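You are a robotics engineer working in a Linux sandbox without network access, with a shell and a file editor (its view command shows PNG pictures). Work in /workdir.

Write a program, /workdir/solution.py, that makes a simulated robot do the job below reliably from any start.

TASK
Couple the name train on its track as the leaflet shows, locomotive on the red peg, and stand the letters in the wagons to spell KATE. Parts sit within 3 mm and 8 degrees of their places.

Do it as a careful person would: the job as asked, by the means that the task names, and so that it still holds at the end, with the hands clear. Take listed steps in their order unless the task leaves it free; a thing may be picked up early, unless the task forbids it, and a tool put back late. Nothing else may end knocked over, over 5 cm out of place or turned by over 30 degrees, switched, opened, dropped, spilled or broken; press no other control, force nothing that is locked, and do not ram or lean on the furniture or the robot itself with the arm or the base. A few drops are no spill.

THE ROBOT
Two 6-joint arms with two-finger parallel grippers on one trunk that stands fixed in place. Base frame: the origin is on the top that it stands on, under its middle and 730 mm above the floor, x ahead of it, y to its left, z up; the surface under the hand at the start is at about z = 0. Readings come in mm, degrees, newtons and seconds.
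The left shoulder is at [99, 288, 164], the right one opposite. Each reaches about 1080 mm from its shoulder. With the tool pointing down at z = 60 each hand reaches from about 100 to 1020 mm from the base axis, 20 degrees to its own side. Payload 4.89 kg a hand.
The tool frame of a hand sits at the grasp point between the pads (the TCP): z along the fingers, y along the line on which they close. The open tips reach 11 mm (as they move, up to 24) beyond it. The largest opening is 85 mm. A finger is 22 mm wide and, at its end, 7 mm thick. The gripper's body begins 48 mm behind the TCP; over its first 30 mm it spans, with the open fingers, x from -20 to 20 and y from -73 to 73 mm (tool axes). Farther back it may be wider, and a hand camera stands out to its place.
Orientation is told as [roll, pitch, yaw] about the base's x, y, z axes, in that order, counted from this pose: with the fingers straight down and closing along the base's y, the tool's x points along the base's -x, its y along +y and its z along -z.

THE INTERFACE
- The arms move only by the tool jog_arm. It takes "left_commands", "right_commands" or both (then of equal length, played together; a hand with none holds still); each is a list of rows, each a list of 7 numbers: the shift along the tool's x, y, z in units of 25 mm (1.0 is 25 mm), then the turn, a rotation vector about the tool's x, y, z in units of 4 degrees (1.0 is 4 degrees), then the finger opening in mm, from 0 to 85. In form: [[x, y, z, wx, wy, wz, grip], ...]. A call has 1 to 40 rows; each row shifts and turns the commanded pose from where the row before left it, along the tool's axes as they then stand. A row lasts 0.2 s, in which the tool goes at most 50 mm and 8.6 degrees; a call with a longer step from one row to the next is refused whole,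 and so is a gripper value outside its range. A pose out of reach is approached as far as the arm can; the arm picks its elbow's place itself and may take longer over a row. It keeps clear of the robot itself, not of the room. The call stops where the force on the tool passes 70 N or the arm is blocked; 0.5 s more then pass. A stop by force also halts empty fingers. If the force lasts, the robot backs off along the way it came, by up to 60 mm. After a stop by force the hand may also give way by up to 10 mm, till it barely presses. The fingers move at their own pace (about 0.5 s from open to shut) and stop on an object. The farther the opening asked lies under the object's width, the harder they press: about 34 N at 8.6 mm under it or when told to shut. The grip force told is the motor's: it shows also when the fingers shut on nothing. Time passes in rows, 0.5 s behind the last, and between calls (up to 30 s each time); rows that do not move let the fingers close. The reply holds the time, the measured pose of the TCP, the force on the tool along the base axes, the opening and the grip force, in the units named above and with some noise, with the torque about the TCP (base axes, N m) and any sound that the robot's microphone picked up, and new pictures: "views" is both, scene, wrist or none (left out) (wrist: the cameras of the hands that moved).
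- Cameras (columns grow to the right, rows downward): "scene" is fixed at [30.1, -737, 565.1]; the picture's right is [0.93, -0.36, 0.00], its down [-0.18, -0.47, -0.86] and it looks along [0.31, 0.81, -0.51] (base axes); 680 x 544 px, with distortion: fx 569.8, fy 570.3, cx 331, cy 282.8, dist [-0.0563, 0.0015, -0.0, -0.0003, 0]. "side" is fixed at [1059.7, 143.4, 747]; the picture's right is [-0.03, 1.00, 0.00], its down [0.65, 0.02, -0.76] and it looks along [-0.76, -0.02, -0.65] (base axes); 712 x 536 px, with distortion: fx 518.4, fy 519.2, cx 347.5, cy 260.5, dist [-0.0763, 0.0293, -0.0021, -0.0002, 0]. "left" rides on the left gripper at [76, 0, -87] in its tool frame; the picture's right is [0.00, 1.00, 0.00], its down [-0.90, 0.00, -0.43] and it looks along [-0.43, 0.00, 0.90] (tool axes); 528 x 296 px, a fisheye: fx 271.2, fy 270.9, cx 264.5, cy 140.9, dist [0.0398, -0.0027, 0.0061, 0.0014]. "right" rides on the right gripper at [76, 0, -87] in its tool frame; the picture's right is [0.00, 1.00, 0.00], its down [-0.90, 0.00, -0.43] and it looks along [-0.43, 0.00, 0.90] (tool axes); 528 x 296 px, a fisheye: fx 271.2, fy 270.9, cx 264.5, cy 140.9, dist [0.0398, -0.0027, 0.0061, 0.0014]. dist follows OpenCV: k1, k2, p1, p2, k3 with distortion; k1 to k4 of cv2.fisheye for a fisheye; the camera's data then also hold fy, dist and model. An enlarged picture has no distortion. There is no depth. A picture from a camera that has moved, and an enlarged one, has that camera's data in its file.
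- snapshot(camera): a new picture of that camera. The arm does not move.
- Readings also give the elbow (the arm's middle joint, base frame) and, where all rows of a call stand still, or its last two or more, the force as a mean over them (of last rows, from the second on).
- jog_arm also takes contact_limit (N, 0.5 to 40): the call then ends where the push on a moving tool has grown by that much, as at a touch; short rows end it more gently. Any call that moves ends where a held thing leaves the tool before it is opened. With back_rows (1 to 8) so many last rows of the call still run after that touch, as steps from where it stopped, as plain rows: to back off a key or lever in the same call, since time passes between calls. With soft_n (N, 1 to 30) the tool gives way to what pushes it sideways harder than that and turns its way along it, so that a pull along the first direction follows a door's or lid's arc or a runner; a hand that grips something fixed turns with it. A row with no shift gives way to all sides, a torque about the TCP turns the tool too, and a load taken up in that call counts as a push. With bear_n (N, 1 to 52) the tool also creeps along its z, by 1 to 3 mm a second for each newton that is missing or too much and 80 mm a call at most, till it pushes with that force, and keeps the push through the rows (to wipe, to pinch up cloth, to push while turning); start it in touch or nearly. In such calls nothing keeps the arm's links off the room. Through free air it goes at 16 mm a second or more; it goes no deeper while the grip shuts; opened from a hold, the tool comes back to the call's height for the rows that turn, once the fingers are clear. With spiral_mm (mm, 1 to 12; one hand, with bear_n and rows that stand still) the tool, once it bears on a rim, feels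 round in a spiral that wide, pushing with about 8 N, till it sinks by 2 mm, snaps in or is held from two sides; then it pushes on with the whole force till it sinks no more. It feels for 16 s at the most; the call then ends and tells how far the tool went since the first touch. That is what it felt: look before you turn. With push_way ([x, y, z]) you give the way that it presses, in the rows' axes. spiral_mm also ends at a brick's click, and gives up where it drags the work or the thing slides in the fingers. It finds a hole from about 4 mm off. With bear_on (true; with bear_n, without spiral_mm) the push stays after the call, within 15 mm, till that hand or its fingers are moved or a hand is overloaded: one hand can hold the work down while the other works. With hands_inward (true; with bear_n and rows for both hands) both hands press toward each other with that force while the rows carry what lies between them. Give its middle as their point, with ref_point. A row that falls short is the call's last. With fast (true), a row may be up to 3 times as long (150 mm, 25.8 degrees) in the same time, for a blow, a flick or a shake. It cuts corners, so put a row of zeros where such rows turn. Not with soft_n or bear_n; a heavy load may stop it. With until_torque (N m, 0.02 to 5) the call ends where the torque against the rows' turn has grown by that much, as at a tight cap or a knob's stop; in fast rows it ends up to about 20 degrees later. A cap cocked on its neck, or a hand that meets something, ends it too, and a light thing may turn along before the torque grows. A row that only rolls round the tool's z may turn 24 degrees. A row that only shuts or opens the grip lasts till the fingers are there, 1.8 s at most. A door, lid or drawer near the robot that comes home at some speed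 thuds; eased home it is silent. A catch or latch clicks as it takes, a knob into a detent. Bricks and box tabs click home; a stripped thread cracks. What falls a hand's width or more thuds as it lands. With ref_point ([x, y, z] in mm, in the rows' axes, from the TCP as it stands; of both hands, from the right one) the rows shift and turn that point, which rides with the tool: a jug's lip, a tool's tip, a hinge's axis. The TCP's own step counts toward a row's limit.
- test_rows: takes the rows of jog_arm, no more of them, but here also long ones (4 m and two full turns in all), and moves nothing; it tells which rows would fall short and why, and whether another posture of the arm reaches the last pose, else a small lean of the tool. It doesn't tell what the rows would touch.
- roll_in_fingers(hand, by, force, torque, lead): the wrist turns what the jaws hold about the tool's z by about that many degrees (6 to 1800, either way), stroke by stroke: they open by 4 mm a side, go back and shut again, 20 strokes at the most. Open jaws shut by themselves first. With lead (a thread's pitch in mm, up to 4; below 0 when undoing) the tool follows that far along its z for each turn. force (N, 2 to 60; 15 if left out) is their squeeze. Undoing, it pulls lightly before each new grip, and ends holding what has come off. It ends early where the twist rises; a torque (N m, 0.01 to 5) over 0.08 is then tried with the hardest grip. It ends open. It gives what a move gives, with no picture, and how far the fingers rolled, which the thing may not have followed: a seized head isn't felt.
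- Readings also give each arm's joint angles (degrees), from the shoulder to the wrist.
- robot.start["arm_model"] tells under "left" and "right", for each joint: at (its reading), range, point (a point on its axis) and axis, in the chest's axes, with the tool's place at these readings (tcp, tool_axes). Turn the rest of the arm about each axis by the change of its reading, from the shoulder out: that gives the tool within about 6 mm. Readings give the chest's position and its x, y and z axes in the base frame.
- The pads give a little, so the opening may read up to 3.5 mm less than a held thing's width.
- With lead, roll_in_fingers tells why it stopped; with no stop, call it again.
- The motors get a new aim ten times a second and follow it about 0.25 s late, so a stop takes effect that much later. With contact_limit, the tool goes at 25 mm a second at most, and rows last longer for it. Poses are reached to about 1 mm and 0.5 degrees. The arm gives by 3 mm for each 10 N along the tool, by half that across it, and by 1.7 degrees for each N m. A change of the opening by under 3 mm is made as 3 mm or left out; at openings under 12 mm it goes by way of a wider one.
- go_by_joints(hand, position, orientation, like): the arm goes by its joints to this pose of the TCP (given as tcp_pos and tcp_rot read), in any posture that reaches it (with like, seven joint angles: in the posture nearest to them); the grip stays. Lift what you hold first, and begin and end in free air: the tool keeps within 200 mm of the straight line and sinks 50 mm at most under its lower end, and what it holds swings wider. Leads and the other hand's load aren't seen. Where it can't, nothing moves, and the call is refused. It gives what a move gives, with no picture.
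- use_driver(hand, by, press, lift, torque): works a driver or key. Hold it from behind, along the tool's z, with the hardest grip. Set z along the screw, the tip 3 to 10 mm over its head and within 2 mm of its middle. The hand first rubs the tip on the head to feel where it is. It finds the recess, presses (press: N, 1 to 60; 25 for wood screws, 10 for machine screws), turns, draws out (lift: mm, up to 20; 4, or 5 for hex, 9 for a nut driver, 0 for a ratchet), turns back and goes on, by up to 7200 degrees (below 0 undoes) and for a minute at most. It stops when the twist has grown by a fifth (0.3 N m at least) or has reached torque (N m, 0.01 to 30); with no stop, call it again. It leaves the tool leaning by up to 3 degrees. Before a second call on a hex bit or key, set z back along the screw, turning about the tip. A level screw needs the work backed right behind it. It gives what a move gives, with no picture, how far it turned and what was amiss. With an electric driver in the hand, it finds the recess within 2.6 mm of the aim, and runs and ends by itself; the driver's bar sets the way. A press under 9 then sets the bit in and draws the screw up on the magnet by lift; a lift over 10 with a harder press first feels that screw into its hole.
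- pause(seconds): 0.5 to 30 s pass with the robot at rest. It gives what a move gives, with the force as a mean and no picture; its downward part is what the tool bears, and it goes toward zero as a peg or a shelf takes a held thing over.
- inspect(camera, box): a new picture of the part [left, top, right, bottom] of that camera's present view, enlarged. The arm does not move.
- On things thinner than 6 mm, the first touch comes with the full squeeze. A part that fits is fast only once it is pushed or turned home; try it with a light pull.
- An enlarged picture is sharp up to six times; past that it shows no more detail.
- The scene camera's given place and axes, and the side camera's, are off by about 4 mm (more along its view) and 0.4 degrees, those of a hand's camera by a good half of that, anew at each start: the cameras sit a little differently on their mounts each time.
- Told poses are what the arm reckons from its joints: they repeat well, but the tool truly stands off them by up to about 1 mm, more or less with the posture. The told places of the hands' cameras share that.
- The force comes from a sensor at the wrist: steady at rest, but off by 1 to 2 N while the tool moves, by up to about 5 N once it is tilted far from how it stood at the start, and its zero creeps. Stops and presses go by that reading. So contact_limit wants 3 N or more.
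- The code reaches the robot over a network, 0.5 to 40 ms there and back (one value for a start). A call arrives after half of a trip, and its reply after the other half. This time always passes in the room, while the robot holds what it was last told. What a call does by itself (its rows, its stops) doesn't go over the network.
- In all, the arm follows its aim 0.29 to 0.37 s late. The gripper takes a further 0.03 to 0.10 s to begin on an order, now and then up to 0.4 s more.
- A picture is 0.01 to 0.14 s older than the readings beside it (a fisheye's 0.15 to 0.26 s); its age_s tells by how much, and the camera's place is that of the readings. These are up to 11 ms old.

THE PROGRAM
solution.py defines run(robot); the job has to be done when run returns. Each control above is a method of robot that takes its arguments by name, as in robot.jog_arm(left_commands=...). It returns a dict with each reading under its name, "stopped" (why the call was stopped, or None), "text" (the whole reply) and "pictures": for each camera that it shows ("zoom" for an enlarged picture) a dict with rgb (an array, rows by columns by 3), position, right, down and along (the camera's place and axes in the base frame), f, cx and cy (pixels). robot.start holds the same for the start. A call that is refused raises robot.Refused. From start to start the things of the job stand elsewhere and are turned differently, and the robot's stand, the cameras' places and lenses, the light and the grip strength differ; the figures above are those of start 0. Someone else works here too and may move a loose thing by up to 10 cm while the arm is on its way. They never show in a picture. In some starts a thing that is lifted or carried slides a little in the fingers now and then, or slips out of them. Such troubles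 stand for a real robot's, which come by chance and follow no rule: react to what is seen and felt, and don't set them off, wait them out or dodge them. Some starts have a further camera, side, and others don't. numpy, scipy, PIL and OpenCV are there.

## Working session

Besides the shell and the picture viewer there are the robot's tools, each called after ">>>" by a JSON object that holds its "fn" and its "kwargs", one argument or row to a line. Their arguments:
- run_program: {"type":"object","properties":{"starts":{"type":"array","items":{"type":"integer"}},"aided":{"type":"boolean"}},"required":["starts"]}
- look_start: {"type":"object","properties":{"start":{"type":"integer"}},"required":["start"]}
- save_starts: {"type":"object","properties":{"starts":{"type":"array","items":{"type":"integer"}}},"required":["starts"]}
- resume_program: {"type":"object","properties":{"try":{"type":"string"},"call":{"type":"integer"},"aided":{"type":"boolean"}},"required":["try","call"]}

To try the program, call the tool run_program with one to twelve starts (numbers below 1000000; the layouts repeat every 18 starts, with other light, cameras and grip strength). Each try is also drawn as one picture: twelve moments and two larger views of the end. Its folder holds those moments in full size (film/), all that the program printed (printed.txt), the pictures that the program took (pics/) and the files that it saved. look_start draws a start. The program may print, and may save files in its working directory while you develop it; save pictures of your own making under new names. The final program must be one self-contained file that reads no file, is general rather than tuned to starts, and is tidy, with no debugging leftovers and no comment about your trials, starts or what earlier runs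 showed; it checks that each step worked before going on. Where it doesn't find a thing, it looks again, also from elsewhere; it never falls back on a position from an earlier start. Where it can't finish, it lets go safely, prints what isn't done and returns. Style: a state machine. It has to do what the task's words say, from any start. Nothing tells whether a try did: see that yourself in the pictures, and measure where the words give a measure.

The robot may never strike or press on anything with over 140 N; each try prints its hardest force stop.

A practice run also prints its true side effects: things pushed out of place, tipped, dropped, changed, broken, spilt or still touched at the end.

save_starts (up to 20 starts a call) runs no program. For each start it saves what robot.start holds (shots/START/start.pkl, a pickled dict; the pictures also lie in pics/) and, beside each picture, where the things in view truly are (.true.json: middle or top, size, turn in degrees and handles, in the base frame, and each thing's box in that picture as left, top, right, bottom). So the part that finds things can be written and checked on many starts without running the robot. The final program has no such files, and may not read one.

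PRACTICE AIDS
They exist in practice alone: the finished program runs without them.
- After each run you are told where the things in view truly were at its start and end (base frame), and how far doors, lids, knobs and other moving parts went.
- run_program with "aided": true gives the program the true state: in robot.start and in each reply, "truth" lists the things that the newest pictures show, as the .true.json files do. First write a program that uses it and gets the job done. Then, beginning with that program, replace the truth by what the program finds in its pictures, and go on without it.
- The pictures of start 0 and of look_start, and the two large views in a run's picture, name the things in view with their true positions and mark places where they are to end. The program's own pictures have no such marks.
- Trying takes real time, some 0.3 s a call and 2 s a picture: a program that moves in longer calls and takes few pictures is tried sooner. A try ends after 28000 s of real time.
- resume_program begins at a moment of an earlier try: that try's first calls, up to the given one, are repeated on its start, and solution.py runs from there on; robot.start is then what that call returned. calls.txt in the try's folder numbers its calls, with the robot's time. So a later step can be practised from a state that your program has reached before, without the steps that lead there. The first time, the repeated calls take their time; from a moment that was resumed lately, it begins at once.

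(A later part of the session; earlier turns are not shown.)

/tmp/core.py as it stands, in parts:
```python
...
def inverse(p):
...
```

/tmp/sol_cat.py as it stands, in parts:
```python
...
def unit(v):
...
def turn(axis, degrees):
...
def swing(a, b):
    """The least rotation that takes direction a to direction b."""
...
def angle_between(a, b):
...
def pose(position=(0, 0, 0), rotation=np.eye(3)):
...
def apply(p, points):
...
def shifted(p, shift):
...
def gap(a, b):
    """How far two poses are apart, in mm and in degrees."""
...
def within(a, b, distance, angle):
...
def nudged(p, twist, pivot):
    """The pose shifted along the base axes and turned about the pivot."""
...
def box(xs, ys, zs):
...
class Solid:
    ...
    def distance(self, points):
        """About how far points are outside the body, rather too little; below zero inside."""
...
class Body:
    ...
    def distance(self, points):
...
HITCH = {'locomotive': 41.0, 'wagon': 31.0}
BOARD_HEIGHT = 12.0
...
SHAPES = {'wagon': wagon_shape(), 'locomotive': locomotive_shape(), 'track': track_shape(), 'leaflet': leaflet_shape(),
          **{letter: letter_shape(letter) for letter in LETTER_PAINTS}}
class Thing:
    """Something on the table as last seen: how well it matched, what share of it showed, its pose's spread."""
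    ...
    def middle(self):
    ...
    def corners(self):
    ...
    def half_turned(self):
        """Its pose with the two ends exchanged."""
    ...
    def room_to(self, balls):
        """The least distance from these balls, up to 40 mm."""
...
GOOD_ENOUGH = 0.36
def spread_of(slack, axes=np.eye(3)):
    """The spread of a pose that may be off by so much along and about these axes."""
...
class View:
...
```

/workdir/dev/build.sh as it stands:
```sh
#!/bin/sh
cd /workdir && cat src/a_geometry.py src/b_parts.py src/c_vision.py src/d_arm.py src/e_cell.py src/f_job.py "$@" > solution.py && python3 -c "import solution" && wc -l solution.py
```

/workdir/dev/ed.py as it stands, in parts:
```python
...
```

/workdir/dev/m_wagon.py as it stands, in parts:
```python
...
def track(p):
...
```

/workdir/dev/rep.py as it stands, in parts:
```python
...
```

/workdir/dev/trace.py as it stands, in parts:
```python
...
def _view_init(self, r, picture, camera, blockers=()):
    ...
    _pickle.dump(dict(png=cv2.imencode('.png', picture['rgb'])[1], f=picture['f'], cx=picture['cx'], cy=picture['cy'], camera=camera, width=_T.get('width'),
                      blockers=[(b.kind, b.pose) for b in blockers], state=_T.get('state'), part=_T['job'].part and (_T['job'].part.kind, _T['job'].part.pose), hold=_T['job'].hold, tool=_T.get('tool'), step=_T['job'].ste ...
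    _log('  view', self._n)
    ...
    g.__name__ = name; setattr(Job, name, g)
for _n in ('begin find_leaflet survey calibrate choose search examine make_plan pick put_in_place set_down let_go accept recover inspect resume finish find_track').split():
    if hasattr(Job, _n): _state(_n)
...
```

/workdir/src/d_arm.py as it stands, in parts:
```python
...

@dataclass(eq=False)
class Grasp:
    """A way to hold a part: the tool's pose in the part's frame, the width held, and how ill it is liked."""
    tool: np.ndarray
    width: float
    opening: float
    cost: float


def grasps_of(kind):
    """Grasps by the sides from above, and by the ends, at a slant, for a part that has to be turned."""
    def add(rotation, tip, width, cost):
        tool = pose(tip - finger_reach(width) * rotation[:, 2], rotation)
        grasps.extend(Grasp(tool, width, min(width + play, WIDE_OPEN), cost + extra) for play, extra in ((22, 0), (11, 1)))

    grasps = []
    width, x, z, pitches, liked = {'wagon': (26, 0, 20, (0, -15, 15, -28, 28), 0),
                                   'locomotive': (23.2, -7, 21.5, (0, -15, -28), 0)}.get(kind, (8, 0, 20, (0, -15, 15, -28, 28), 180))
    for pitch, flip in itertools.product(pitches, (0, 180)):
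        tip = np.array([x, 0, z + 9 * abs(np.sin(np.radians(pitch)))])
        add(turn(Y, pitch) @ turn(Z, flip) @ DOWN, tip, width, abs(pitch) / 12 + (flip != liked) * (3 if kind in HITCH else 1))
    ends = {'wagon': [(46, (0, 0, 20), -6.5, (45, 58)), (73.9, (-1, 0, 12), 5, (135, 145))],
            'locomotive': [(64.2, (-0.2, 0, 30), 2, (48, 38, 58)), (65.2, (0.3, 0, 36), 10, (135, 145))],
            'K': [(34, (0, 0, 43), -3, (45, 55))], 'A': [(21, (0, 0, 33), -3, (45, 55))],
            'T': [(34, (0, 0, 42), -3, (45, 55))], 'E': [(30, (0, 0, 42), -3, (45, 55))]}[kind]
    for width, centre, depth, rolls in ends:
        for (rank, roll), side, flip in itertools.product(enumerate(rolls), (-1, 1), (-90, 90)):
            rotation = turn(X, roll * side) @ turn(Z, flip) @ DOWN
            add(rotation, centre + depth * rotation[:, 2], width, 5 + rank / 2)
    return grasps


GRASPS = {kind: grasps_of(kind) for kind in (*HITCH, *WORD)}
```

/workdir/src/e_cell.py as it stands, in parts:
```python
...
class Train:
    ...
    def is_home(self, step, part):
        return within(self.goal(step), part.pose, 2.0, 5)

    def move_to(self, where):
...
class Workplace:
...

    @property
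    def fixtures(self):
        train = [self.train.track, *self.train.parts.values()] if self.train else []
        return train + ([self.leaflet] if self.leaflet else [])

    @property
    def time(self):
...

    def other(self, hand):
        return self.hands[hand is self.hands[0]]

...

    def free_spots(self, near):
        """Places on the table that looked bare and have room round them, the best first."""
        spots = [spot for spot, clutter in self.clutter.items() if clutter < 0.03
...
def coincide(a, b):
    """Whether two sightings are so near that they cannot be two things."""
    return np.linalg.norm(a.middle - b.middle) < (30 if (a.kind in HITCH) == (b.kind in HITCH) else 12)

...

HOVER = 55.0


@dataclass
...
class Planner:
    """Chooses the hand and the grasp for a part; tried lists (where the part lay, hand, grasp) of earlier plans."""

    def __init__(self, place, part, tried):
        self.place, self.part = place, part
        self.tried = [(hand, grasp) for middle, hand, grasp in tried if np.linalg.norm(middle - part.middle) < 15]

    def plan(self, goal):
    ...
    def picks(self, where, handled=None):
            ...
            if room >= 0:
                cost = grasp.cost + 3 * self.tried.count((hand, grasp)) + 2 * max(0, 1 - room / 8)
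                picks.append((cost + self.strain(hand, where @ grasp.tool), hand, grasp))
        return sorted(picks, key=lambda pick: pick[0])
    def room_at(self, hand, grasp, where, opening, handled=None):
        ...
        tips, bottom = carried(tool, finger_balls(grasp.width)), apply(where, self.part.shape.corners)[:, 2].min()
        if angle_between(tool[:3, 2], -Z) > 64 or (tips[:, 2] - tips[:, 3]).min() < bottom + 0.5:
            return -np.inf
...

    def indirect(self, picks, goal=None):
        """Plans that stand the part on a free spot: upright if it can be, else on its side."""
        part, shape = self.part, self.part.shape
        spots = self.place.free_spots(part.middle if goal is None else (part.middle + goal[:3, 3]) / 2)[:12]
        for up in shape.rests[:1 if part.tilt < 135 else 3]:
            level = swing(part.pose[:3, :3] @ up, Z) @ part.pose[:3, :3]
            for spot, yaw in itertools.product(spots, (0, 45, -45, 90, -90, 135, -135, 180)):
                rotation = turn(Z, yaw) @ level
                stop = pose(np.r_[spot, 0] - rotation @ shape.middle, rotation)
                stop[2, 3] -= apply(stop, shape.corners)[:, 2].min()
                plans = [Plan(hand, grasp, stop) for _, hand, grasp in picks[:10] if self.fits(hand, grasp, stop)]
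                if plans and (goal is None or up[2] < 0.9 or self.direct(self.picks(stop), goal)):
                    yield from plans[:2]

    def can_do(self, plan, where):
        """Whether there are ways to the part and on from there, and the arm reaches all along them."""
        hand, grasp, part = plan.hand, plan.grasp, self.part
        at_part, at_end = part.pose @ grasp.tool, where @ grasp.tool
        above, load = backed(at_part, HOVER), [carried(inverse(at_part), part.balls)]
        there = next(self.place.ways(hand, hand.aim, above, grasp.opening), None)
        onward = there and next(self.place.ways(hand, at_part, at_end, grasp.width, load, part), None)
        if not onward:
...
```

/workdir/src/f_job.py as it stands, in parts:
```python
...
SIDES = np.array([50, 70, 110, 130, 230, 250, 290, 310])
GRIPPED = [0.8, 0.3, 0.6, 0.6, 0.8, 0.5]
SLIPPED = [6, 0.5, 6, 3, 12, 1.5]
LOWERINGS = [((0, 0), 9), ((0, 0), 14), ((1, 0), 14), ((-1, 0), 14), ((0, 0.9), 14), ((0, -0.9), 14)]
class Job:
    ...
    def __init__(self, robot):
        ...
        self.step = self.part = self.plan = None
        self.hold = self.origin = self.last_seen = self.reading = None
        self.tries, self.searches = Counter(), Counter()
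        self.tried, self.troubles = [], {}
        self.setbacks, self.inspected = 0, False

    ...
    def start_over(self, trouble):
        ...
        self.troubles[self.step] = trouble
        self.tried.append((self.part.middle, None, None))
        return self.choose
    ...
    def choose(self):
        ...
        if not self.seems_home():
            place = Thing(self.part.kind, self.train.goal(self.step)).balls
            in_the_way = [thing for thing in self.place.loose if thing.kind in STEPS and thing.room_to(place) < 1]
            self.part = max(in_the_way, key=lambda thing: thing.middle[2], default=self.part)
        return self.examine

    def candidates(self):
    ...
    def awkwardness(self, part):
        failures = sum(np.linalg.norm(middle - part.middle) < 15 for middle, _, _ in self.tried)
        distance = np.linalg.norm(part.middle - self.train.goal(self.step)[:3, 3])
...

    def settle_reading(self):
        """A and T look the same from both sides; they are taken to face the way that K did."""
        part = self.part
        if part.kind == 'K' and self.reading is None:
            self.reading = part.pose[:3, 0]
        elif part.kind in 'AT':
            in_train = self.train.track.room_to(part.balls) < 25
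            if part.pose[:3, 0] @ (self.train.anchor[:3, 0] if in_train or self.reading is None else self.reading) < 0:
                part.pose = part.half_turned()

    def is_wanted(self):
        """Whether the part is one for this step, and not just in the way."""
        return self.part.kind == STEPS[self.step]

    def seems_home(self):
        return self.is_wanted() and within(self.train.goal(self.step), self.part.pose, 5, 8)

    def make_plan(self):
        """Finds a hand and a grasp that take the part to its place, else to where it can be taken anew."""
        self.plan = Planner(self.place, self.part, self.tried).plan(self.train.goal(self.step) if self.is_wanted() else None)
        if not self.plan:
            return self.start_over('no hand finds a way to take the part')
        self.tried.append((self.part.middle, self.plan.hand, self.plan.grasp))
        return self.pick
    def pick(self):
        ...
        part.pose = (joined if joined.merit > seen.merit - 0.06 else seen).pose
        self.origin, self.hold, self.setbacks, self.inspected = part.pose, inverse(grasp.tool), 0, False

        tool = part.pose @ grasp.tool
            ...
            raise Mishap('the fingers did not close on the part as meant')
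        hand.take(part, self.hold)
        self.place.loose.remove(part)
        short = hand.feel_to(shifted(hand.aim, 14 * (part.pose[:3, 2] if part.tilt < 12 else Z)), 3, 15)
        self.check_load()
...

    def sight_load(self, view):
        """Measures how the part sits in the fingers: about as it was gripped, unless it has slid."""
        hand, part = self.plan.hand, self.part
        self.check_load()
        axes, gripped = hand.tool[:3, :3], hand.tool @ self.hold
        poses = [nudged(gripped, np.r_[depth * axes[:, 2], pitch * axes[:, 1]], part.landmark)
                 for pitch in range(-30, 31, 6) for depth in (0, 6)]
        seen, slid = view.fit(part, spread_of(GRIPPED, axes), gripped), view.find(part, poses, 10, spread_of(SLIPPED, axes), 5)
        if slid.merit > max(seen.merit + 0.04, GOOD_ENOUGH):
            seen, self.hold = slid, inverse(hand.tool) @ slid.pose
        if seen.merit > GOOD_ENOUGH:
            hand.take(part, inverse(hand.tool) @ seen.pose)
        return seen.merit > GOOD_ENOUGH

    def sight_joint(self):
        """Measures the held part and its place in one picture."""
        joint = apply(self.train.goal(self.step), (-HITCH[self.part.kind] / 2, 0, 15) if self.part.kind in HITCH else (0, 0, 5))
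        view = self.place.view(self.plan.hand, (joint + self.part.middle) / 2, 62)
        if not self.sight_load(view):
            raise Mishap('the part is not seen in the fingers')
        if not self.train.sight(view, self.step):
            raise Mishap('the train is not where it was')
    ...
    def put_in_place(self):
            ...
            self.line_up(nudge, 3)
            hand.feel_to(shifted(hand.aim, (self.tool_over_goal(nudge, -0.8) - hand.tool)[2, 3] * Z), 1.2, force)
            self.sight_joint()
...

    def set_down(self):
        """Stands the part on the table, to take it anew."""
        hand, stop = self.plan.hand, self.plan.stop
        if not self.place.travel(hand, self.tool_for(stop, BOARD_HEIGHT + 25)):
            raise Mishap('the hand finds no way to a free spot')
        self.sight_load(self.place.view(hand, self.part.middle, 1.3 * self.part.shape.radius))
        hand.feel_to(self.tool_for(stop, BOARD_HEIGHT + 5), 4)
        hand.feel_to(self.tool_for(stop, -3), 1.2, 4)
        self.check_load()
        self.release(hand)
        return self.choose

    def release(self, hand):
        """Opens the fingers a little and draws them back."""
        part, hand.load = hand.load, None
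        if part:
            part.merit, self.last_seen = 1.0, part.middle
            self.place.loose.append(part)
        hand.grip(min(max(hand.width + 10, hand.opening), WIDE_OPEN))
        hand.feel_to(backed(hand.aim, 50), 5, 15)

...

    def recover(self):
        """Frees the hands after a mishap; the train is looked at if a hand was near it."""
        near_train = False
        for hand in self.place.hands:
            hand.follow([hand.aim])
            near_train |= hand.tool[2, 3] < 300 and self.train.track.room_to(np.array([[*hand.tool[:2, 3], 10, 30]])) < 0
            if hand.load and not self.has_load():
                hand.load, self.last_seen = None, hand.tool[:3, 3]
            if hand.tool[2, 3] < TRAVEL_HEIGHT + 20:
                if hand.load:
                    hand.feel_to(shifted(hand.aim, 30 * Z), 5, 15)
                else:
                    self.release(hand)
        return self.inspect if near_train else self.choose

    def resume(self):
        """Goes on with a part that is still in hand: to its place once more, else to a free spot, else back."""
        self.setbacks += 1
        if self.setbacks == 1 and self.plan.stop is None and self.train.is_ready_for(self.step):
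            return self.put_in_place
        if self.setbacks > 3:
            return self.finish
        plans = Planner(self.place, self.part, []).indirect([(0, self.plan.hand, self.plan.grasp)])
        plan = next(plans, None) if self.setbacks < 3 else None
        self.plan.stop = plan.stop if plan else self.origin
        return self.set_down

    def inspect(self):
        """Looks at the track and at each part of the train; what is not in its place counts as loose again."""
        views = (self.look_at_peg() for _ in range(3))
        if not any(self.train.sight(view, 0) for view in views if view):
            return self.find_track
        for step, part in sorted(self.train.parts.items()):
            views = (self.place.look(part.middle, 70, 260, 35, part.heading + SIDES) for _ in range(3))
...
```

```bash
cd /workdir && python3 - <<'E'
import sys; sys.path.insert(0,'dev')
from ed import *
p='src/d_arm.py'
old=between(p,'@dataclass(eq=False)\nclass Grasp',None)
sub(p,(old,'''@dataclass(eq=False)
class Grasp:
    """A way to hold a part: the tool's pose in the part's frame, the width held, and how ill it is liked."""
    tool: np.ndarray
    width: float
    opening: float
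    cost: float


# Each grip: the axis along which the fingers close, the width held, where the tips go, the way they point,
# by how much they may lean from that, and its cost. A part's first grip is the usual one; the slanting
# ones turn a part that has fallen over, and the rest only take it to where there is more room.
FLAT_LETTER_GRIPS = {'K': (34, 42.5), 'A': (24, 24), 'T': (34, 39.5), 'E': (30, 39.5)}
GRIPS = {
    'wagon': [(Y, 26, (0, 0, 20), -Z, (15, 28), 0),
              (X, 46, (0, 5.5, 26), -Y - Z, (12,), 5), (X, 73.9, (-1, -3.5, 15.5), Z - Y, (10,), 5),
              (X, 46, (0, 8, 20), -Y, (), 8), (Z, 29.5, (0, 0, 15.2), -Y, (25,), 8),
              (Y, 37.6, (0, 0, 17), Z, (25,), 8), (X, 73.9, (-1, 0, 19), Z, (), 9)],
    'locomotive': [(Y, 23.2, (-7, 0, 21.5), -Z, (15, 28), 0),
                   (X, 64.2, (-0.2, -1.5, 32), -Y - Z, (11,), 5), (X, 64.2, (-0.2, -5, 46), Z - Y, (), 5),
                   (X, 64.2, (-0.2, -2, 35), -Y, (), 8), (Z, 57, (20, 0, 28.5), -Y, (25,), 8),
                   (Y, 38, (0, 0, 18), Z, (25,), 8)],
    **{letter: [(Y, 8, (0, 0, 20), -Z, (15, 28), 0), (X, width, (0, 4.5, height), -Y - Z, (), 5),
                (X, width, (0, -3, height + 4), -Y, (), 8), (Z, 51, (0, -3, 25.5), -Y, (25,), 8)]
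       for letter, (width, height) in FLAT_LETTER_GRIPS.items()}}


def grasps_of(kind):
    """A part's grips from either side, with each lean, with the camera either way, and opened wide or narrowly."""
    grasps = []
    for axis, width, tip, way, leans, cost in GRIPS[kind]:
        mirrors = {(1, 1, 1), (1, -1 if way[1] else 1, 1)}
        for mirror, lean, sense in itertools.product(sorted(mirrors), (0, *leans, *np.negative(leans)), (1, -1)):
            pointing = turn(axis, lean) @ unit(way) * mirror
            lifted = (tip - 9 * abs(np.sin(np.radians(lean))) * unit(way)) * mirror
            tool = pose(lifted - finger_reach(width) * pointing, np.c_[np.cross(sense * axis, pointing), sense * axis, pointing])
            unliked = 0 if cost else 3 * (sense < 0) if kind in HITCH else sense > 0
            grasps += [Grasp(tool, width, min(width + play, WIDE_OPEN), cost + abs(lean) / 12 + unliked + extra)
                       for play, extra in ((22, 0), (11, 1))]
    return grasps


GRASPS = {kind: grasps_of(kind) for kind in GRIPS}
'''))
E
cat > dev/o_grasp.py <<'E'
from rep import *
def sdf(shape,tool,P): return shape.distance(apply(tool,P))
for kind in sys.argv[1:]:
    shape=SHAPES[kind]; seen=set()
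    for g in GRASPS[kind]:
        if g.opening<min(g.width+22,85) or g.tool[1,2]>1e-6 or g.tool[:3,1].sum()<0: continue
        key=tuple(g.tool.round(3).ravel())
        if key in seen: continue
        seen.add(key)
        tip=finger_reach(g.width); xs=np.arange(-11,11.1,0.5); zs=tip-np.arange(0,38,0.5); out=[]; cs=[]
        for side in (-1,1):
            for h in np.arange(42.5,0,-0.25):
                P=np.vstack([box(xs,(side*h,),zs)]+[box((-11,0,11),(side*(h+t),),zs[::2]) for t in (3,7)]+[box(xs[::2],(side*(h+t),),(tip,)) for t in (3,7)])
                d=sdf(shape,g.tool,P)
                if h<=g.width/2+5.6 and d.min()<0: break
            C=P[d<0.35]; c=apply(g.tool,C); cs.append(c.mean(0))
            out.append(f'{h:.1f} n{len(C)} c{c.mean(0).round(0)}')
        room=[]
        for op in (min(g.width+22,85),min(g.width+11,85)):
            t=finger_reach(op); P=np.vstack([box(np.linspace(-11,11,12),s*(op/2+np.array([0,3.5,7.5])),t-np.arange(0,60,1.5)) for s in (-1,1)])
            room.append(round(float(sdf(shape,g.tool,P).min()),1))
        body=carried(g.tool,np.vstack([PALM_BALLS,finger_balls(g.width)[finger_balls(g.width)[:,3]>4]])); br=(shape.distance(body[:,:3])-body[:,3]).min()
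        tips=carried(g.tool,finger_balls(g.width)); cor=apply(g.tool,box((-11,11),(-g.width/2-7,g.width/2+7),(tip,)))
        clear=[f'{(cor@up).min()-(shape.corners@up).min():.1f}/{(tips[:,:3]@up-tips[:,3]).min()-(shape.corners@up).min():.1f}@{angle_between(g.tool[:3,2],-up):.0f}' for up in shape.rests if angle_between(g.tool[:3,2],-up)<=64]
        print(kind[:2],g.width,g.tool[:3,2].round(2),'|',*out,'| room',room,f'body {br:.0f} floor',*clear)
E
python3 dev/o_grasp.py wagon locomotive K A T E
```

```text
wa 26 [ 0.  0. -1.] | 12.8 n945 c[  0. -13.  25.] 12.8 n945 c[ 0. 13. 25.] | room [8.3, 3.7] body 5 floor 19.9/19.8@0
wa 26 [-0.26  0.   -0.97] | 12.8 n769 c[  2. -13.  26.] 12.8 n769 c[ 2. 13. 26.] | room [7.9, 3.2] body 5 floor 19.4/19.9@15
wa 26 [-0.47  0.   -0.88] | 12.8 n647 c[  5. -13.  26.] 12.8 n647 c[ 5. 13. 26.] | room [7.6, 2.9] body 5 floor 19.0/19.8@28
wa 26 [ 0.26  0.   -0.97] | 12.8 n769 c[ -2. -13.  26.] 12.8 n769 c[-2. 13. 26.] | room [7.9, 3.2] body 5 floor 19.4/19.9@15
wa 26 [ 0.47  0.   -0.88] | 12.8 n647 c[ -5. -13.  26.] 12.8 n647 c[-5. 13. 26.] | room [7.6, 2.9] body 5 floor 19.0/19.8@28
wa 46 [ 0.   -0.71 -0.71] | 22.8 n323 c[-23.   9.  26.] 22.8 n323 c[23.  9. 26.] | room [10.8, 5.5] body 5 floor 18.2/19.1@45 10.7/11.4@62
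wa 46 [ 0.   -0.54 -0.84] | 22.8 n176 c[-23.   9.  28.] 22.8 n176 c[23.  9. 28.] | room [11.0, 5.5] body 6 floor 21.3/22.2@33
wa 46 [ 0.   -0.84 -0.54] | 22.8 n236 c[-23.  10.  26.] 22.8 n236 c[23. 10. 26.] | room [11.0, 5.5] body 6 floor 18.0/18.9@57 12.9/13.8@50
wa 73.9 [ 0.   -0.71  0.71] | 36.8 n101 c[-38.   0.  15.] 36.8 n184 c[36.  0. 10.] | room [5.5, 5.5] body 5 floor 9.6/10.4@28 6.7/7.7@45
wa 73.9 [ 0.   -0.82  0.57] | 36.8 n87 c[-38.   0.  14.] 36.8 n175 c[36.  0. 10.] | room [5.5, 5.5] body 5 floor 12.7/13.3@18 6.6/7.4@55
wa 73.9 [ 0.   -0.57  0.82] | 36.8 n79 c[-38.   0.  14.] 36.8 n178 c[36.  0. 10.] | room [5.5, 5.5] body 5 floor 9.4/10.3@38 9.3/10.2@35
wa 46 [ 0. -1.  0.] | 22.8 n509 c[-23.  11.  19.] 22.8 n509 c[23. 11. 19.] | room [6.5, 3.4] body 6 floor 21.4/21.9@17
wa 29.5 [ 0. -1.  0.] | 14.5 n34 c[ 0. 16.  1.] 14.8 n1215 c[ 0.  6. 30.] | room [11.0, 5.5] body 5 floor 12.0/12.7@17
wa 29.5 [ 0.42 -0.91  0.  ] | 15.0 n59 c[-14.  16.   0.] 14.8 n970 c[-4.  8. 30.] | room [10.6, 5.1] body 3 floor 11.2/12.8@30
wa 29.5 [-0.42 -0.91  0.  ] | 15.0 n59 c[14. 16.  0.] 14.8 n970 c[ 4.  8. 30.] | room [10.6, 5.1] body 3 floor 11.2/12.8@30
wa 37.6 [0. 0. 1.] | 19.0 n346 c[  0. -19.   9.] 19.0 n346 c[ 0. 19.  9.] | room [10.8, 5.2] body 6 floor 13.0/12.8@0
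wa 37.6 [0.42 0.   0.91] | 19.0 n396 c[ -9. -19.   8.] 19.0 n396 c[-9. 19.  8.] | room [10.8, 5.2] body 5 floor 12.2/12.9@25
wa 37.6 [-0.42  0.    0.91] | 19.0 n396 c[  9. -19.   8.] 19.0 n396 c[ 9. 19.  8.] | room [10.8, 5.2] body 5 floor 12.2/12.9@25
wa 73.9 [0. 0. 1.] | 36.8 n99 c[-38.   0.  14.] 36.8 n168 c[36.  0. 10.] | room [5.5, 5.5] body 5 floor 11.0/10.8@0
lo 23.2 [ 0.  0. -1.] | 11.5 n585 c[ -7. -12.  30.] 11.5 n585 c[-7. 12. 30.] | room [7.8, 3.4] body 1 floor 21.4/21.2@0
lo 23.2 [-0.26  0.   -0.97] | 13.8 n102 c[  9. -14.  56.] 13.8 n102 c[ 9. 14. 56.] | room [7.9, 3.2] body -4 floor 20.9/21.4@15
lo 23.2 [-0.47  0.   -0.88] | 13.8 n144 c[ 11. -14.  56.] 13.8 n144 c[11. 14. 56.] | room [7.3, 3.2] body -4 floor 20.5/21.3@28
lo 23.2 [ 0.26  0.   -0.97] | 11.5 n597 c[ -9. -12.  30.] 11.5 n597 c[-9. 12. 30.] | room [7.8, 4.6] body 4 floor 20.9/21.4@15
lo 23.2 [ 0.47  0.   -0.88] | 11.5 n577 c[-11. -12.  30.] 11.5 n577 c[-11.  12.  30.] | room [7.4, 4.3] body 4 floor 20.5/21.3@28
lo 64.2 [ 0.   -0.71 -0.71] | 32.0 n551 c[-32.   3.  33.] 33.0 n88 c[33. 10. 56.] | room [9.4, 4.5] body 0 floor 24.2/25.1@45 7.1/8.0@51
lo 64.2 [ 0.   -0.56 -0.83] | 32.0 n395 c[-32.   3.  34.] 33.0 n154 c[33.  8. 56.] | room [9.4, 4.5] body -2 floor 27.0/27.9@34 7.0/7.7@62
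lo 64.2 [ 0.   -0.83 -0.56] | 32.0 n458 c[-32.   4.  33.] 33.0 n15 c[33. 13. 55.] | room [9.4, 4.5] body 3 floor 24.0/24.9@56 9.7/10.6@40
lo 64.2 [ 0.   -0.71  0.71] | 32.8 n121 c[-33.  11.  17.] 33.0 n121 c[33. 11. 17.] | room [1.4, 1.2] body -1 floor 3.8/4.7@39 3.2/4.2@45
lo 64.2 [ 0. -1.  0.] | 32.0 n641 c[-32.   3.  31.] 32.0 n1395 c[32.  6. 35.] | room [3.9, 1.7] body 4 floor 13.7/13.8@6
lo 57 [ 0. -1.  0.] | 28.2 n65 c[22. 16.  0.] 28.2 n1305 c[20.  7. 57.] | room [11.0, 5.5] body 3 floor 13.9/14.1@6
lo 57 [ 0.42 -0.91  0.  ] | 28.2 n77 c[19. 17.  0.] 28.2 n1042 c[16.  8. 57.] | room [11.0, 5.5] body 5 floor 13.1/14.2@26
lo 57 [-0.42 -0.91  0.  ] | 28.2 n66 c[22. 17.  0.] 28.2 n989 c[23.  8. 57.] | room [11.0, 5.5] body 5 floor 13.1/14.2@26
lo 38 [0. 0. 1.] | 19.0 n657 c[  0. -19.   9.] 19.0 n657 c[ 0. 19.  9.] | room [10.9, 5.4] body 4 floor 39.0/38.8@0
lo 38 [0.42 0.   0.91] | 19.0 n606 c[ -1. -19.   8.] 19.0 n606 c[-1. 19.  8.] | room [10.9, 5.4] body 5 floor 38.2/38.9@25
lo 38 [-0.42  0.    0.91] | 19.0 n606 c[  1. -19.   8.] 19.0 n606 c[ 1. 19.  8.] | room [10.9, 5.4] body 5 floor 38.2/38.9@25
K 8 [ 0.  0. -1.] | 3.8 n1635 c[-1. -4. 35.] 3.8 n1635 c[-1.  4. 35.] | room [11.0, 5.5] body 0 floor 20.0/19.8@0
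K 8 [-0.26  0.   -0.97] | 3.8 n1397 c[ 2. -4. 36.] 3.8 n1397 c[ 2.  4. 36.] | room [11.0, 5.5] body -1 floor 19.5/19.9@15
K 8 [-0.47  0.   -0.88] | 3.8 n1260 c[ 2. -4. 37.] 3.8 n1260 c[ 2.  4. 37.] | room [11.0, 5.5] body -1 floor 19.1/19.9@28
K 8 [ 0.26  0.   -0.97] | 3.8 n1767 c[-6. -4. 36.] 3.8 n1767 c[-6.  4. 36.] | room [11.0, 5.5] body -1 floor 19.5/19.9@15
K 8 [ 0.47  0.   -0.88] | 3.8 n1696 c[-8. -4. 36.] 3.8 n1696 c[-8.  4. 36.] | room [11.0, 5.5] body -1 floor 19.1/19.9@28
K 34 [ 0.   -0.71 -0.71] | 16.8 n162 c[-17.   1.  48.] 16.8 n41 c[17.  1. 51.] | room [7.9, 4.5] body 5 floor 34.7/35.7@45 0.7/1.7@45
K 34 [ 0. -1.  0.] | 16.8 n480 c[-17.   0.  43.] 16.5 n45 c[16.  0. 50.] | room [7.5, 4.3] body 5 floor 1.0/0.8@0
K 51 [ 0. -1.  0.] | 25.2 n630 c[0. 0. 0.] 25.2 n225 c[ 2.  0. 51.] | room [11.0, 5.5] body 6 floor 1.0/0.8@0
K 51 [ 0.42 -0.91  0.  ] | 25.2 n326 c[-6.  1.  0.] 25.2 n118 c[-10.   1.  51.] | room [11.0, 5.5] body 6 floor 0.2/0.9@25
K 51 [-0.42 -0.91  0.  ] | 25.2 n326 c[6. 1. 0.] 25.2 n183 c[ 9.  1. 51.] | room [11.0, 5.5] body 6 floor 0.2/0.9@25
A 8 [ 0.  0. -1.] | 3.8 n2050 c[ 0. -4. 34.] 3.8 n2050 c[ 0.  4. 34.] | room [11.0, 5.5] body -1 floor 20.0/19.8@0
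A 8 [-0.26  0.   -0.97] | 3.8 n1773 c[ 1. -4. 35.] 3.8 n1773 c[ 1.  4. 35.] | room [11.0, 5.5] body -1 floor 19.5/19.9@15
A 8 [-0.47  0.   -0.88] | 3.8 n1397 c[ 3. -4. 34.] 3.8 n1397 c[ 3.  4. 34.] | room [11.0, 5.5] body 2 floor 19.1/19.9@28
A 8 [ 0.26  0.   -0.97] | 3.8 n1773 c[-1. -4. 35.] 3.8 n1773 c[-1.  4. 35.] | room [11.0, 5.5] body -1 floor 19.5/19.9@15
A 8 [ 0.47  0.   -0.88] | 3.8 n1397 c[-3. -4. 34.] 3.8 n1397 c[-3.  4. 34.] | room [11.0, 5.5] body 2 floor 19.1/19.9@28
A 24 [ 0.   -0.71 -0.71] | 12.0 n12 c[-12.   3.  25.] 12.0 n12 c[12.  3. 25.] | room [10.9, 5.3] body 8 floor 16.2/17.2@45 0.7/1.7@45
A 24 [ 0. -1.  0.] | 14.5 n45 c[-14.   0.  18.] 14.5 n45 c[14.  0. 18.] | room [8.1, 2.8] body 5 floor 1.0/0.8@0
A 51 [ 0. -1.  0.] | 25.2 n630 c[0. 0. 0.] 25.2 n255 c[ 0.  0. 51.] | room [11.0, 5.5] body 5 floor 1.0/0.8@0
A 51 [ 0.42 -0.91  0.  ] | 25.2 n326 c[-6.  1.  0.] 25.2 n135 c[-1.  2. 51.] | room [11.0, 5.5] body 6 floor 0.2/0.9@25
A 51 [-0.42 -0.91  0.  ] | 25.2 n326 c[6. 1. 0.] 25.2 n135 c[ 1.  2. 51.] | room [11.0, 5.5] body 6 floor 0.2/0.9@25
T 8 [ 0.  0. -1.] | 3.8 n1639 c[ 0. -4. 39.] 3.8 n1639 c[ 0.  4. 39.] | room [11.0, 5.5] body -1 floor 20.0/19.8@0
T 8 [-0.26  0.   -0.97] | 3.8 n1578 c[ 3. -4. 40.] 3.8 n1578 c[ 3.  4. 40.] | room [11.0, 5.5] body -1 floor 19.5/19.9@15
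T 8 [-0.47  0.   -0.88] | 3.8 n1335 c[ 4. -4. 39.] 3.8 n1335 c[ 4.  4. 39.] | room [11.0, 5.5] body -1 floor 19.1/19.9@28
T 8 [ 0.26  0.   -0.97] | 3.8 n1578 c[-3. -4. 40.] 3.8 n1578 c[-3.  4. 40.] | room [11.0, 5.5] body -1 floor 19.5/19.9@15
T 8 [ 0.47  0.   -0.88] | 3.8 n1335 c[-4. -4. 39.] 3.8 n1335 c[-4.  4. 39.] | room [11.0, 5.5] body -1 floor 19.1/19.9@28
T 34 [ 0.   -0.71 -0.71] | 16.8 n202 c[-17.   1.  47.] 16.8 n202 c[17.  1. 47.] | room [11.0, 5.5] body 6 floor 31.7/32.7@45 0.7/1.7@45
T 34 [ 0. -1.  0.] | 16.8 n255 c[-17.   0.  47.] 16.8 n255 c[17.  0. 47.] | room [11.0, 5.5] body 5 floor 1.0/0.8@0
T 51 [ 0. -1.  0.] | 25.2 n630 c[0. 0. 0.] 25.2 n675 c[ 0.  0. 51.] | room [11.0, 5.5] body 5 floor 1.0/0.8@0
T 51 [ 0.42 -0.91  0.  ] | 25.2 n326 c[-6.  1.  0.] 25.2 n380 c[-5.  2. 51.] | room [11.0, 5.5] body 6 floor 0.2/0.9@25
T 51 [-0.42 -0.91  0.  ] | 25.2 n326 c[6. 1. 0.] 25.2 n380 c[ 5.  2. 51.] | room [11.0, 5.5] body 6 floor 0.2/0.9@25
E 8 [ 0.  0. -1.] | 3.8 n1757 c[-2. -4. 38.] 3.8 n1757 c[-2.  4. 38.] | room [11.0, 5.5] body -1 floor 20.0/19.8@0
E 8 [-0.26  0.   -0.97] | 3.8 n1445 c[ 2. -4. 38.] 3.8 n1445 c[ 2.  4. 38.] | room [11.0, 5.5] body -1 floor 19.5/19.9@15
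E 8 [-0.47  0.   -0.88] | 3.8 n1188 c[ 4. -4. 38.] 3.8 n1188 c[ 4.  4. 38.] | room [11.0, 5.5] body -1 floor 19.1/19.9@28
E 8 [ 0.26  0.   -0.97] | 3.8 n1926 c[-5. -4. 37.] 3.8 n1926 c[-5.  4. 37.] | room [11.0, 5.5] body -1 floor 19.5/19.9@15
E 8 [ 0.47  0.   -0.88] | 3.8 n1764 c[-6. -4. 36.] 3.8 n1764 c[-6.  4. 36.] | room [11.0, 5.5] body -1 floor 19.1/19.9@28
E 30 [ 0.   -0.71 -0.71] | 14.8 n223 c[-15.   1.  47.] 14.8 n202 c[15.  1. 47.] | room [11.0, 5.5] body 6 floor 31.7/32.7@45 0.7/1.7@45
E 30 [ 0. -1.  0.] | 14.8 n570 c[-15.   0.  42.] 14.8 n255 c[15.  0. 47.] | room [11.0, 5.5] body 5 floor 1.0/0.8@0
E 51 [ 0. -1.  0.] | 25.2 n630 c[0. 0. 0.] 25.2 n675 c[ 0.  0. 51.] | room [11.0, 5.5] body 5 floor 1.0/0.8@0
E 51 [ 0.42 -0.91  0.  ] | 25.2 n326 c[-6.  1.  0.] 25.2 n380 c[-5.  2. 51.] | room [11.0, 5.5] body 6 floor 0.2/0.9@25
E 51 [-0.42 -0.91  0.  ] | 25.2 n326 c[6. 1. 0.] 25.2 n380 c[ 5.  2. 51.] | room [11.0, 5.5] body 6 floor 0.2/0.9@25
```

```bash
cd /workdir && python3 - <<'E'
import sys; sys.path.insert(0,'dev')
from ed import *
p='src/d_arm.py'
old=between(p,'# Each grip: the axis','\n\ndef grasps_of')
sub(p,(old,'''# Each grip: the axis along which the fingers close, the width held, where the tips go, the way they point,
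# by how much they may lean from that, and its cost. A part's first grip is the usual one; the slanting
# ones turn a part that has fallen over, and the rest only take it to where there is more room.
ASLANT, ANY_LEAN, SOME_LEAN = -Y - Z, (-15, 15, -28, 28), (-25, 25)
LETTER_ENDS = {'K': (34, 42.5), 'A': (24, 24), 'T': (34, 39.5), 'E': (30, 39.5)}
GRIPS = {
    'wagon': [(Y, 26, (0, 0, 19.5), -Z, ANY_LEAN, 0),
              (X, 46, (0, 5, 25.5), ASLANT, (-12,), 5), (X, 73.9, (-1, -3.5, 15.5), Z - Y, (-10, 10), 5),
              (X, 46, (0, 7, 20), -Y, (), 8), (Z, 29.5, (0, 0, 15.2), -Y, SOME_LEAN, 8),
              (Y, 38, (0, 0, 17), Z, SOME_LEAN, 8), (X, 73.9, (-1, 0, 19), Z, (), 9)],
    'locomotive': [(Y, 23.2, (-7, 0, 21.5), -Z, (-15, -28), 0),
                   (X, 64.2, (-0.2, -1.5, 32), ASLANT, (-11, 11), 5), (X, 65, (0, -2.5, 45.5), Z - Y, (), 5),
                   (X, 64.2, (-0.2, -2, 36), -Y, (), 8), (Z, 57, (20, 0, 28.5), -Y, SOME_LEAN, 8),
                   (Y, 38, (0, 0, 18), Z, SOME_LEAN, 8)],
    **{letter: [(Y, 8, (0, 0, 20), -Z, ANY_LEAN, 0), (X, width, (0, 4.5, height), ASLANT, (), 5),
                (X, width, (0, -3, height + 11), -Y, (), 8), (Z, 51, (0, -3, 25.5), -Y, SOME_LEAN, 8)]
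       for letter, (width, height) in LETTER_ENDS.items()}}
'''),
("""        mirrors = {(1, 1, 1), (1, -1 if way[1] else 1, 1)}
        for mirror, lean, sense in itertools.product(sorted(mirrors), (0, *leans, *np.negative(leans)), (1, -1)):
""","""        mirrors = [(1, 1, 1), (1, -1, 1)][:2 if way[1] else 1]
        for mirror, lean, sense in itertools.product(mirrors, (0, *leans), (1, -1)):
"""))

p='src/e_cell.py'
sub(p,("""        return within(self.goal(step), part.pose, 2.0, 5)
""","""        return within(self.goal(step), part.pose, 2.0 if part.kind in HITCH else 3.5, 5)
"""),
("(30 if (a.kind in HITCH) == (b.kind in HITCH) else 12)","(23 if (a.kind in HITCH) == (b.kind in HITCH) else 12)"),
("""    def free_spots(self, near):
""","""    def topmost(self, part):
        \"\"\"The loose part that has to be lifted off this one first, else this one itself.\"\"\"
        for _ in STEPS:
            above = np.insert(apply(part.pose, part.shape.edges) + 6 * Z, 3, 0.0, axis=1)
            part = next((thing for thing in self.loose_parts if thing is not part and thing.room_to(above) < -1.2), part)
        return part

    def free_spots(self, near):
"""),
("""    def other(self, hand):
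""","""    @property
    def loose_parts(self):
        return [thing for thing in self.loose if thing.kind in STEPS]

    def other(self, hand):
"""),
("""        self.tried = [(hand, grasp) for middle, hand, grasp in tried if np.linalg.norm(middle - part.middle) < 15]
""","""        self.tried = [grasp for middle, grasp in tried if grasp and np.linalg.norm(middle - part.middle) < 15]
"""),
("tried lists (where the part lay, hand, grasp) of earlier plans","tried lists (where the part lay, grasp) of earlier plans"),
("""                cost = grasp.cost + 3 * self.tried.count((hand, grasp)) + 2 * max(0, 1 - room / 8)
""","""                likeness = sum(abs(old.tool[:3, 1] @ grasp.tool[:3, 1]) + (old is grasp) for old in self.tried)
                cost = grasp.cost + 1.7 * likeness + 2 * max(0, 1 - room / 8)
"""),
(between(p,"    def indirect(self","    def can_do"),'''    def indirect(self, picks, goal=None):
        """Plans that put the part on a free spot: upright if it can be, else nearer to that, else as it lies."""
        part, shape = self.part, self.part.shape
        spots = self.place.free_spots(part.middle if goal is None else (part.middle + goal[:3, 3]) / 2)[:12]
        for up in (up for up in shape.rests if angle_between(up, Z) < part.tilt + 30):
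            level = swing(part.pose[:3, :3] @ up, Z) @ part.pose[:3, :3]
            suited = [(hand, grasp) for _, hand, grasp in picks if angle_between(grasp.tool[:3, 2], -up) < STEEPEST][:10]
            for spot, yaw in itertools.product(spots, (0, 45, -45, 90, -90, 135, -135, 180)):
                rotation = turn(Z, yaw) @ level
                stop = pose(np.r_[spot, 0] - rotation @ shape.middle, rotation)
                stop[2, 3] -= apply(stop, shape.corners)[:, 2].min()
                plans = [Plan(hand, grasp, stop) for hand, grasp in suited if self.fits(hand, grasp, stop)]
                if plans and (goal is None or self.leads_on(stop, goal)):
                    yield from plans[:2]

    def leads_on(self, stop, goal):
        """Whether the part can be taken from this stop to its goal, or at least be turned toward upright."""
        picks, tilt = self.picks(stop), angle_between(stop[:3, 2], Z)
        return any(angle_between(grasp.tool[:3, 2], -Z) < tilt - 30 or self.fits(hand, grasp, goal) for _, hand, grasp in picks)

'''),
("if angle_between(tool[:3, 2], -Z) > 64 or","if angle_between(tool[:3, 2], -Z) > STEEPEST or"),
("HOVER = 55.0\n","HOVER = 55.0\nSTEEPEST = 64.0\n"))
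sub(p,("STEEPEST = 64.0","MOST_LEAN = 64.0"),("-up) < STEEPEST","-up) < MOST_LEAN"),("-Z) > STEEPEST","-Z) > MOST_LEAN"))

p='src/f_job.py'
sub(p,("GRIPPED = [0.8, 0.3, 0.6, 0.6, 0.8, 0.5]\nSLIPPED = [6, 0.5, 6, 3, 12, 1.5]","GRIPPED = [0.8, 0.5, 2, 1.2, 1, 1]\nTWISTED = [6, 0.5, 6, 3, 12, 1.5]"),
("""        self.hold = self.origin = self.last_seen = self.reading = None
""","""        self.origin = self.last_seen = self.reading = None
"""),
("""        self.tried, self.troubles = [], {}
""","""        self.tried, self.handled, self.troubles = [], {}, {}
"""),
("self.tried.append((self.part.middle, None, None))","self.tried.append((self.part.middle, None))"),
("self.tried.append((self.part.middle, self.plan.hand, self.plan.grasp))","self.tried.append((self.part.middle, self.plan.grasp))"),
("for middle, _, _ in self.tried","for middle, _ in self.tried"),
("""            place = Thing(self.part.kind, self.train.goal(self.step)).balls
            in_the_way = [thing for thing in self.place.loose if thing.kind in STEPS and thing.room_to(place) < 1]
            self.part = max(in_the_way, key=lambda thing: thing.middle[2], default=self.part)
        return self.examine
""","""            self.part = self.place.topmost(self.in_the_way() or self.part)
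        return self.examine

    def in_the_way(self):
        \"\"\"Another loose part that lies in the place of this step, if there is one.\"\"\"
        place = Thing(STEPS[self.step], self.train.goal(self.step)).balls
        return next((thing for thing in self.place.loose_parts if thing is not self.part and thing.room_to(place) < 1), None)
"""),
(between(p,"    def settle_reading","    def make_plan"),'''    def settle_reading(self):
        """A and T look the same from both sides; they are taken to face the way that K did, or as they were left."""
        part = self.part
        if part.kind == 'K' and self.reading is None:
            self.reading = part.pose
        elif part.kind in 'AT':
            known = self.handled[part.kind].pose if part.kind in self.handled else self.reading
            if known is not None and part.pose[:3, 0] @ known[:3, 0] < 0:
                part.pose = part.half_turned()

    def seems_home(self):
        return self.part.kind == STEPS[self.step] and within(self.train.goal(self.step), self.part.pose, 5, 8)

    def can_go_home(self):
        return self.part.kind == STEPS[self.step] and self.train.is_ready_for(self.step) and not self.in_the_way()

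'''),
("if self.is_wanted() else None)","if self.can_go_home() else None)"),
("""        self.origin, self.hold, self.setbacks, self.inspected = part.pose, inverse(grasp.tool), 0, False
""","""        self.origin, self.setbacks, self.inspected = part.pose, 0, False
"""),
("""        hand.take(part, self.hold)
        self.place.loose.remove(part)
""","""        hand.take(part, inverse(grasp.tool))
        self.place.loose.remove(part)
        self.handled[part.kind] = part
"""),
(between(p,"    def sight_load","    def sight_joint"),'''    def sight_load(self, view):
        """Measures how the part sits in the fingers: as it was gripped, or slid down, or twisted."""
        hand, part = self.plan.hand, self.part
        self.check_load()
        axes, gripped = hand.tool[:3, :3], hand.tool @ inverse(self.plan.grasp.tool)
        seen = max((view.fit(part, spread_of(GRIPPED, axes), shifted(gripped, -slide * Z)) for slide in (0, 3.5, 7)),
                   key=lambda thing: thing.merit - 0.015 * gap(thing.pose, part.pose)[0])
        poses = [nudged(gripped, np.r_[depth * axes[:, 2], pitch * axes[:, 1]], part.landmark)
                 for pitch in range(-30, 31, 6) for depth in (0, 6)]
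        twisted = view.find(part, poses, 10, spread_of(TWISTED, axes), 5)
        # A letter in its usual grip is seen edge on, where a wrong pose can match nearly as well.
        if twisted.merit > seen.merit + (0.3 if self.plan.grasp.width < 10 else 0.08):
            seen = twisted
        if seen.merit > GOOD_ENOUGH:
            hand.take(part, inverse(hand.tool) @ seen.pose)

'''),
("""        if not self.sight_load(view):
            raise Mishap('the part is not seen in the fingers')
""","""        self.sight_load(view)
"""),
("self.tool_over_goal(nudge, -0.8)","self.tool_over_goal(nudge, -1.5)"),
(between(p,"    def set_down","    def release"),'''    def set_down(self):
        """Puts the part on the table: where it was planned, else on any free spot, else where it came from."""
        hand = self.plan.hand
        others = Planner(self.place, self.part, []).indirect([(0, hand, self.plan.grasp)])
        plans = itertools.chain([self.plan], itertools.islice(others, 24), [Plan(hand, self.plan.grasp, self.origin)])
        stops = (plan.stop for plan in plans if plan.stop is not None)
        stop = next((stop for stop in stops if self.place.travel(hand, self.tool_for(stop, BOARD_HEIGHT + 25))), None)
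        if stop is None:
            raise Mishap('the hand finds no way to a free spot')
        self.plan.stop, self.setbacks = None, max(self.setbacks, 1)
        self.sight_load(self.place.view(hand, self.part.middle, 1.3 * self.part.shape.radius))
        if hand.feel_to(self.tool_for(stop, BOARD_HEIGHT + 5), 4) > 3:
            self.place.avoid(self.part.middle)
            raise Mishap('the part met something above a free spot')
        hand.feel_to(self.tool_for(stop, -3), 1.2, 4)
        self.check_load()
        self.release(hand)
        return self.choose

'''),
(between(p,"    def recover","    def inspect"),'''    def recover(self):
        """Frees the hands after a mishap."""
        near_train = fallen = False
        for hand in self.place.hands:
            hand.follow([hand.aim])
            if hand.tool[2, 3] < 400 and self.train.track.room_to(np.array([[*hand.tool[:2, 3], 10, 50]])) < 0:
                near_train, self.last_seen = True, hand.tool[:3, 3]
            if hand.load and not self.has_load():
                fallen, self.last_seen, hand.load = True, hand.tool[:3, 3], None
            if hand.tool[2, 3] < TRAVEL_HEIGHT + 20:
                if hand.load:
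                    hand.feel_to(shifted(hand.aim, 30 * Z), 5, 15)
                else:
                    self.release(hand)
        return self.look_round if near_train or fallen else self.choose

    def look_round(self):
        """Takes note of what lies where the mishap was, and farther off until a fallen part is found."""
        for spot in views_round(self.last_seen)[:5]:
            self.place.overlook(spot, 22)
            things = [*self.place.loose, *self.place.loads, *self.train.parts.values()]
            if sum(thing.kind == self.part.kind and thing.merit > GOOD_ENOUGH for thing in things) >= STEPS.count(self.part.kind):
                break
        return self.inspect if self.train.track.room_to(np.array([[*self.last_seen[:2], 10, 80]])) < 0 else self.choose

    def resume(self):
        """Goes on with a part that is still in hand: to its place once more, else to a free spot."""
        self.setbacks += 1
        if self.setbacks == 1 and self.plan.stop is None and self.can_go_home():
            return self.put_in_place
        return self.set_down if self.setbacks < 6 else self.finish

'''))
sub('src/e_cell.py',("""    def free_spots(self, near):
""","""    def avoid(self, place):
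        self.clutter = {spot: clutter for spot, clutter in self.clutter.items() if np.linalg.norm(spot - place[:2]) > 70}

    def free_spots(self, near):
"""))
sub('dev/trace.py',("hold=_T['job'].hold,","hold=_T['job'].plan and inverse(_T['job'].plan.grasp.tool),"),("accept recover inspect","accept recover look_round inspect"))
E
grep -n "self.hold\b" src/f_job.py; python3 dev/o_grasp.py wagon locomotive | cut -c1-150 | sed -n '6,9p;18,26p'; python3 dev/o_plan.py 3 5 14 9
```

```text
wa 46 [ 0.   -0.71 -0.71] | 22.8 n360 c[-23.   9.  26.] 22.8 n360 c[23.  9. 26.] | room [10.1, 5.5] body 5 floor 17.7/18.6@45 10.4/11.1@62
wa 46 [ 0.   -0.84 -0.54] | 22.8 n279 c[-23.  10.  26.] 22.8 n279 c[23. 10. 26.] | room [10.4, 5.5] body 6 floor 17.5/18.4@57 12.6/13.5@50
wa 73.9 [ 0.   -0.71  0.71] | 36.8 n101 c[-38.   0.  15.] 36.8 n184 c[36.  0. 10.] | room [5.5, 5.5] body 5 floor 9.6/10.4@28 6.7/7.7@45
wa 73.9 [ 0.   -0.57  0.82] | 36.8 n79 c[-38.   0.  14.] 36.8 n178 c[36.  0. 10.] | room [5.5, 5.5] body 5 floor 9.4/10.3@38 9.3/10.2@35
wa 73.9 [0. 0. 1.] | 36.8 n99 c[-38.   0.  14.] 36.8 n168 c[36.  0. 10.] | room [5.5, 5.5] body 5 floor 11.0/10.8@0
lo 23.2 [ 0.  0. -1.] | 11.5 n585 c[ -7. -12.  30.] 11.5 n585 c[-7. 12. 30.] | room [7.8, 3.4] body 1 floor 21.4/21.2@0
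lo 23.2 [ 0.26  0.   -0.97] | 11.5 n597 c[ -9. -12.  30.] 11.5 n597 c[-9. 12. 30.] | room [7.8, 4.6] body 4 floor 20.9/21.4@15
lo 23.2 [ 0.47  0.   -0.88] | 11.5 n577 c[-11. -12.  30.] 11.5 n577 c[-11.  12.  30.] | room [7.4, 4.3] body 4 floor 20.5/21.3@28
lo 64.2 [ 0.   -0.71 -0.71] | 32.0 n551 c[-32.   3.  33.] 33.0 n88 c[33. 10. 56.] | room [9.4, 4.5] body 0 floor 24.2/25.1@45 7.1/8.0@51
lo 64.2 [ 0.   -0.83 -0.56] | 32.0 n458 c[-32.   4.  33.] 33.0 n15 c[33. 13. 55.] | room [9.4, 4.5] body 3 floor 24.0/24.9@56 9.7/10.6@40
lo 64.2 [ 0.   -0.56 -0.83] | 32.0 n395 c[-32.   3.  34.] 33.0 n154 c[33.  8. 56.] | room [9.4, 4.5] body -2 floor 27.0/27.9@34 7.0/7.7@62
lo 65 [ 0.   -0.71  0.71] | 32.8 n64 c[-33.  11.  18.] 32.8 n64 c[33. 11. 18.] | room [2.8, 2.6] body 1 floor 6.3/7.3@39 3.7/4.7@45
lo 64.2 [ 0. -1.  0.] | 32.0 n602 c[-32.   3.  32.] 32.0 n1395 c[32.  6. 36.] | room [4.6, 2.7] body 4 floor 13.6/13.7@6
3 7s l:l5.0(22) w:l0.0(52) w:l0.0(50) w:r2.3(14) w:r0.0(26) K:r0.0(42) A:l0.0(14) T:r0.0(36) E:r0.0(40)
5 7s l:l5.0(30) w:l0.0(56) w:l0.0(56) w:l0.0(42) w:r0.0(52) K:r0.0(38) A:r1.2(22) T:r0.0(32) E:r0.0(38)
14 6s l:l5.0(26) w:r0.0(34) w:l0.0(40) w:r0.0(12) w:l0.0(24) K:r0.0(46) A:r0.0(34) T:r0.0(38) E:r0.0(38)
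9 7s l:r0.0(42) w:l0.0(46) w:l0.0(36) w:r0.0(32) w:l0.0(46) K:r0.0(34) A:r2.3(12) T:r0.0(32) E:r0.0(36)
```

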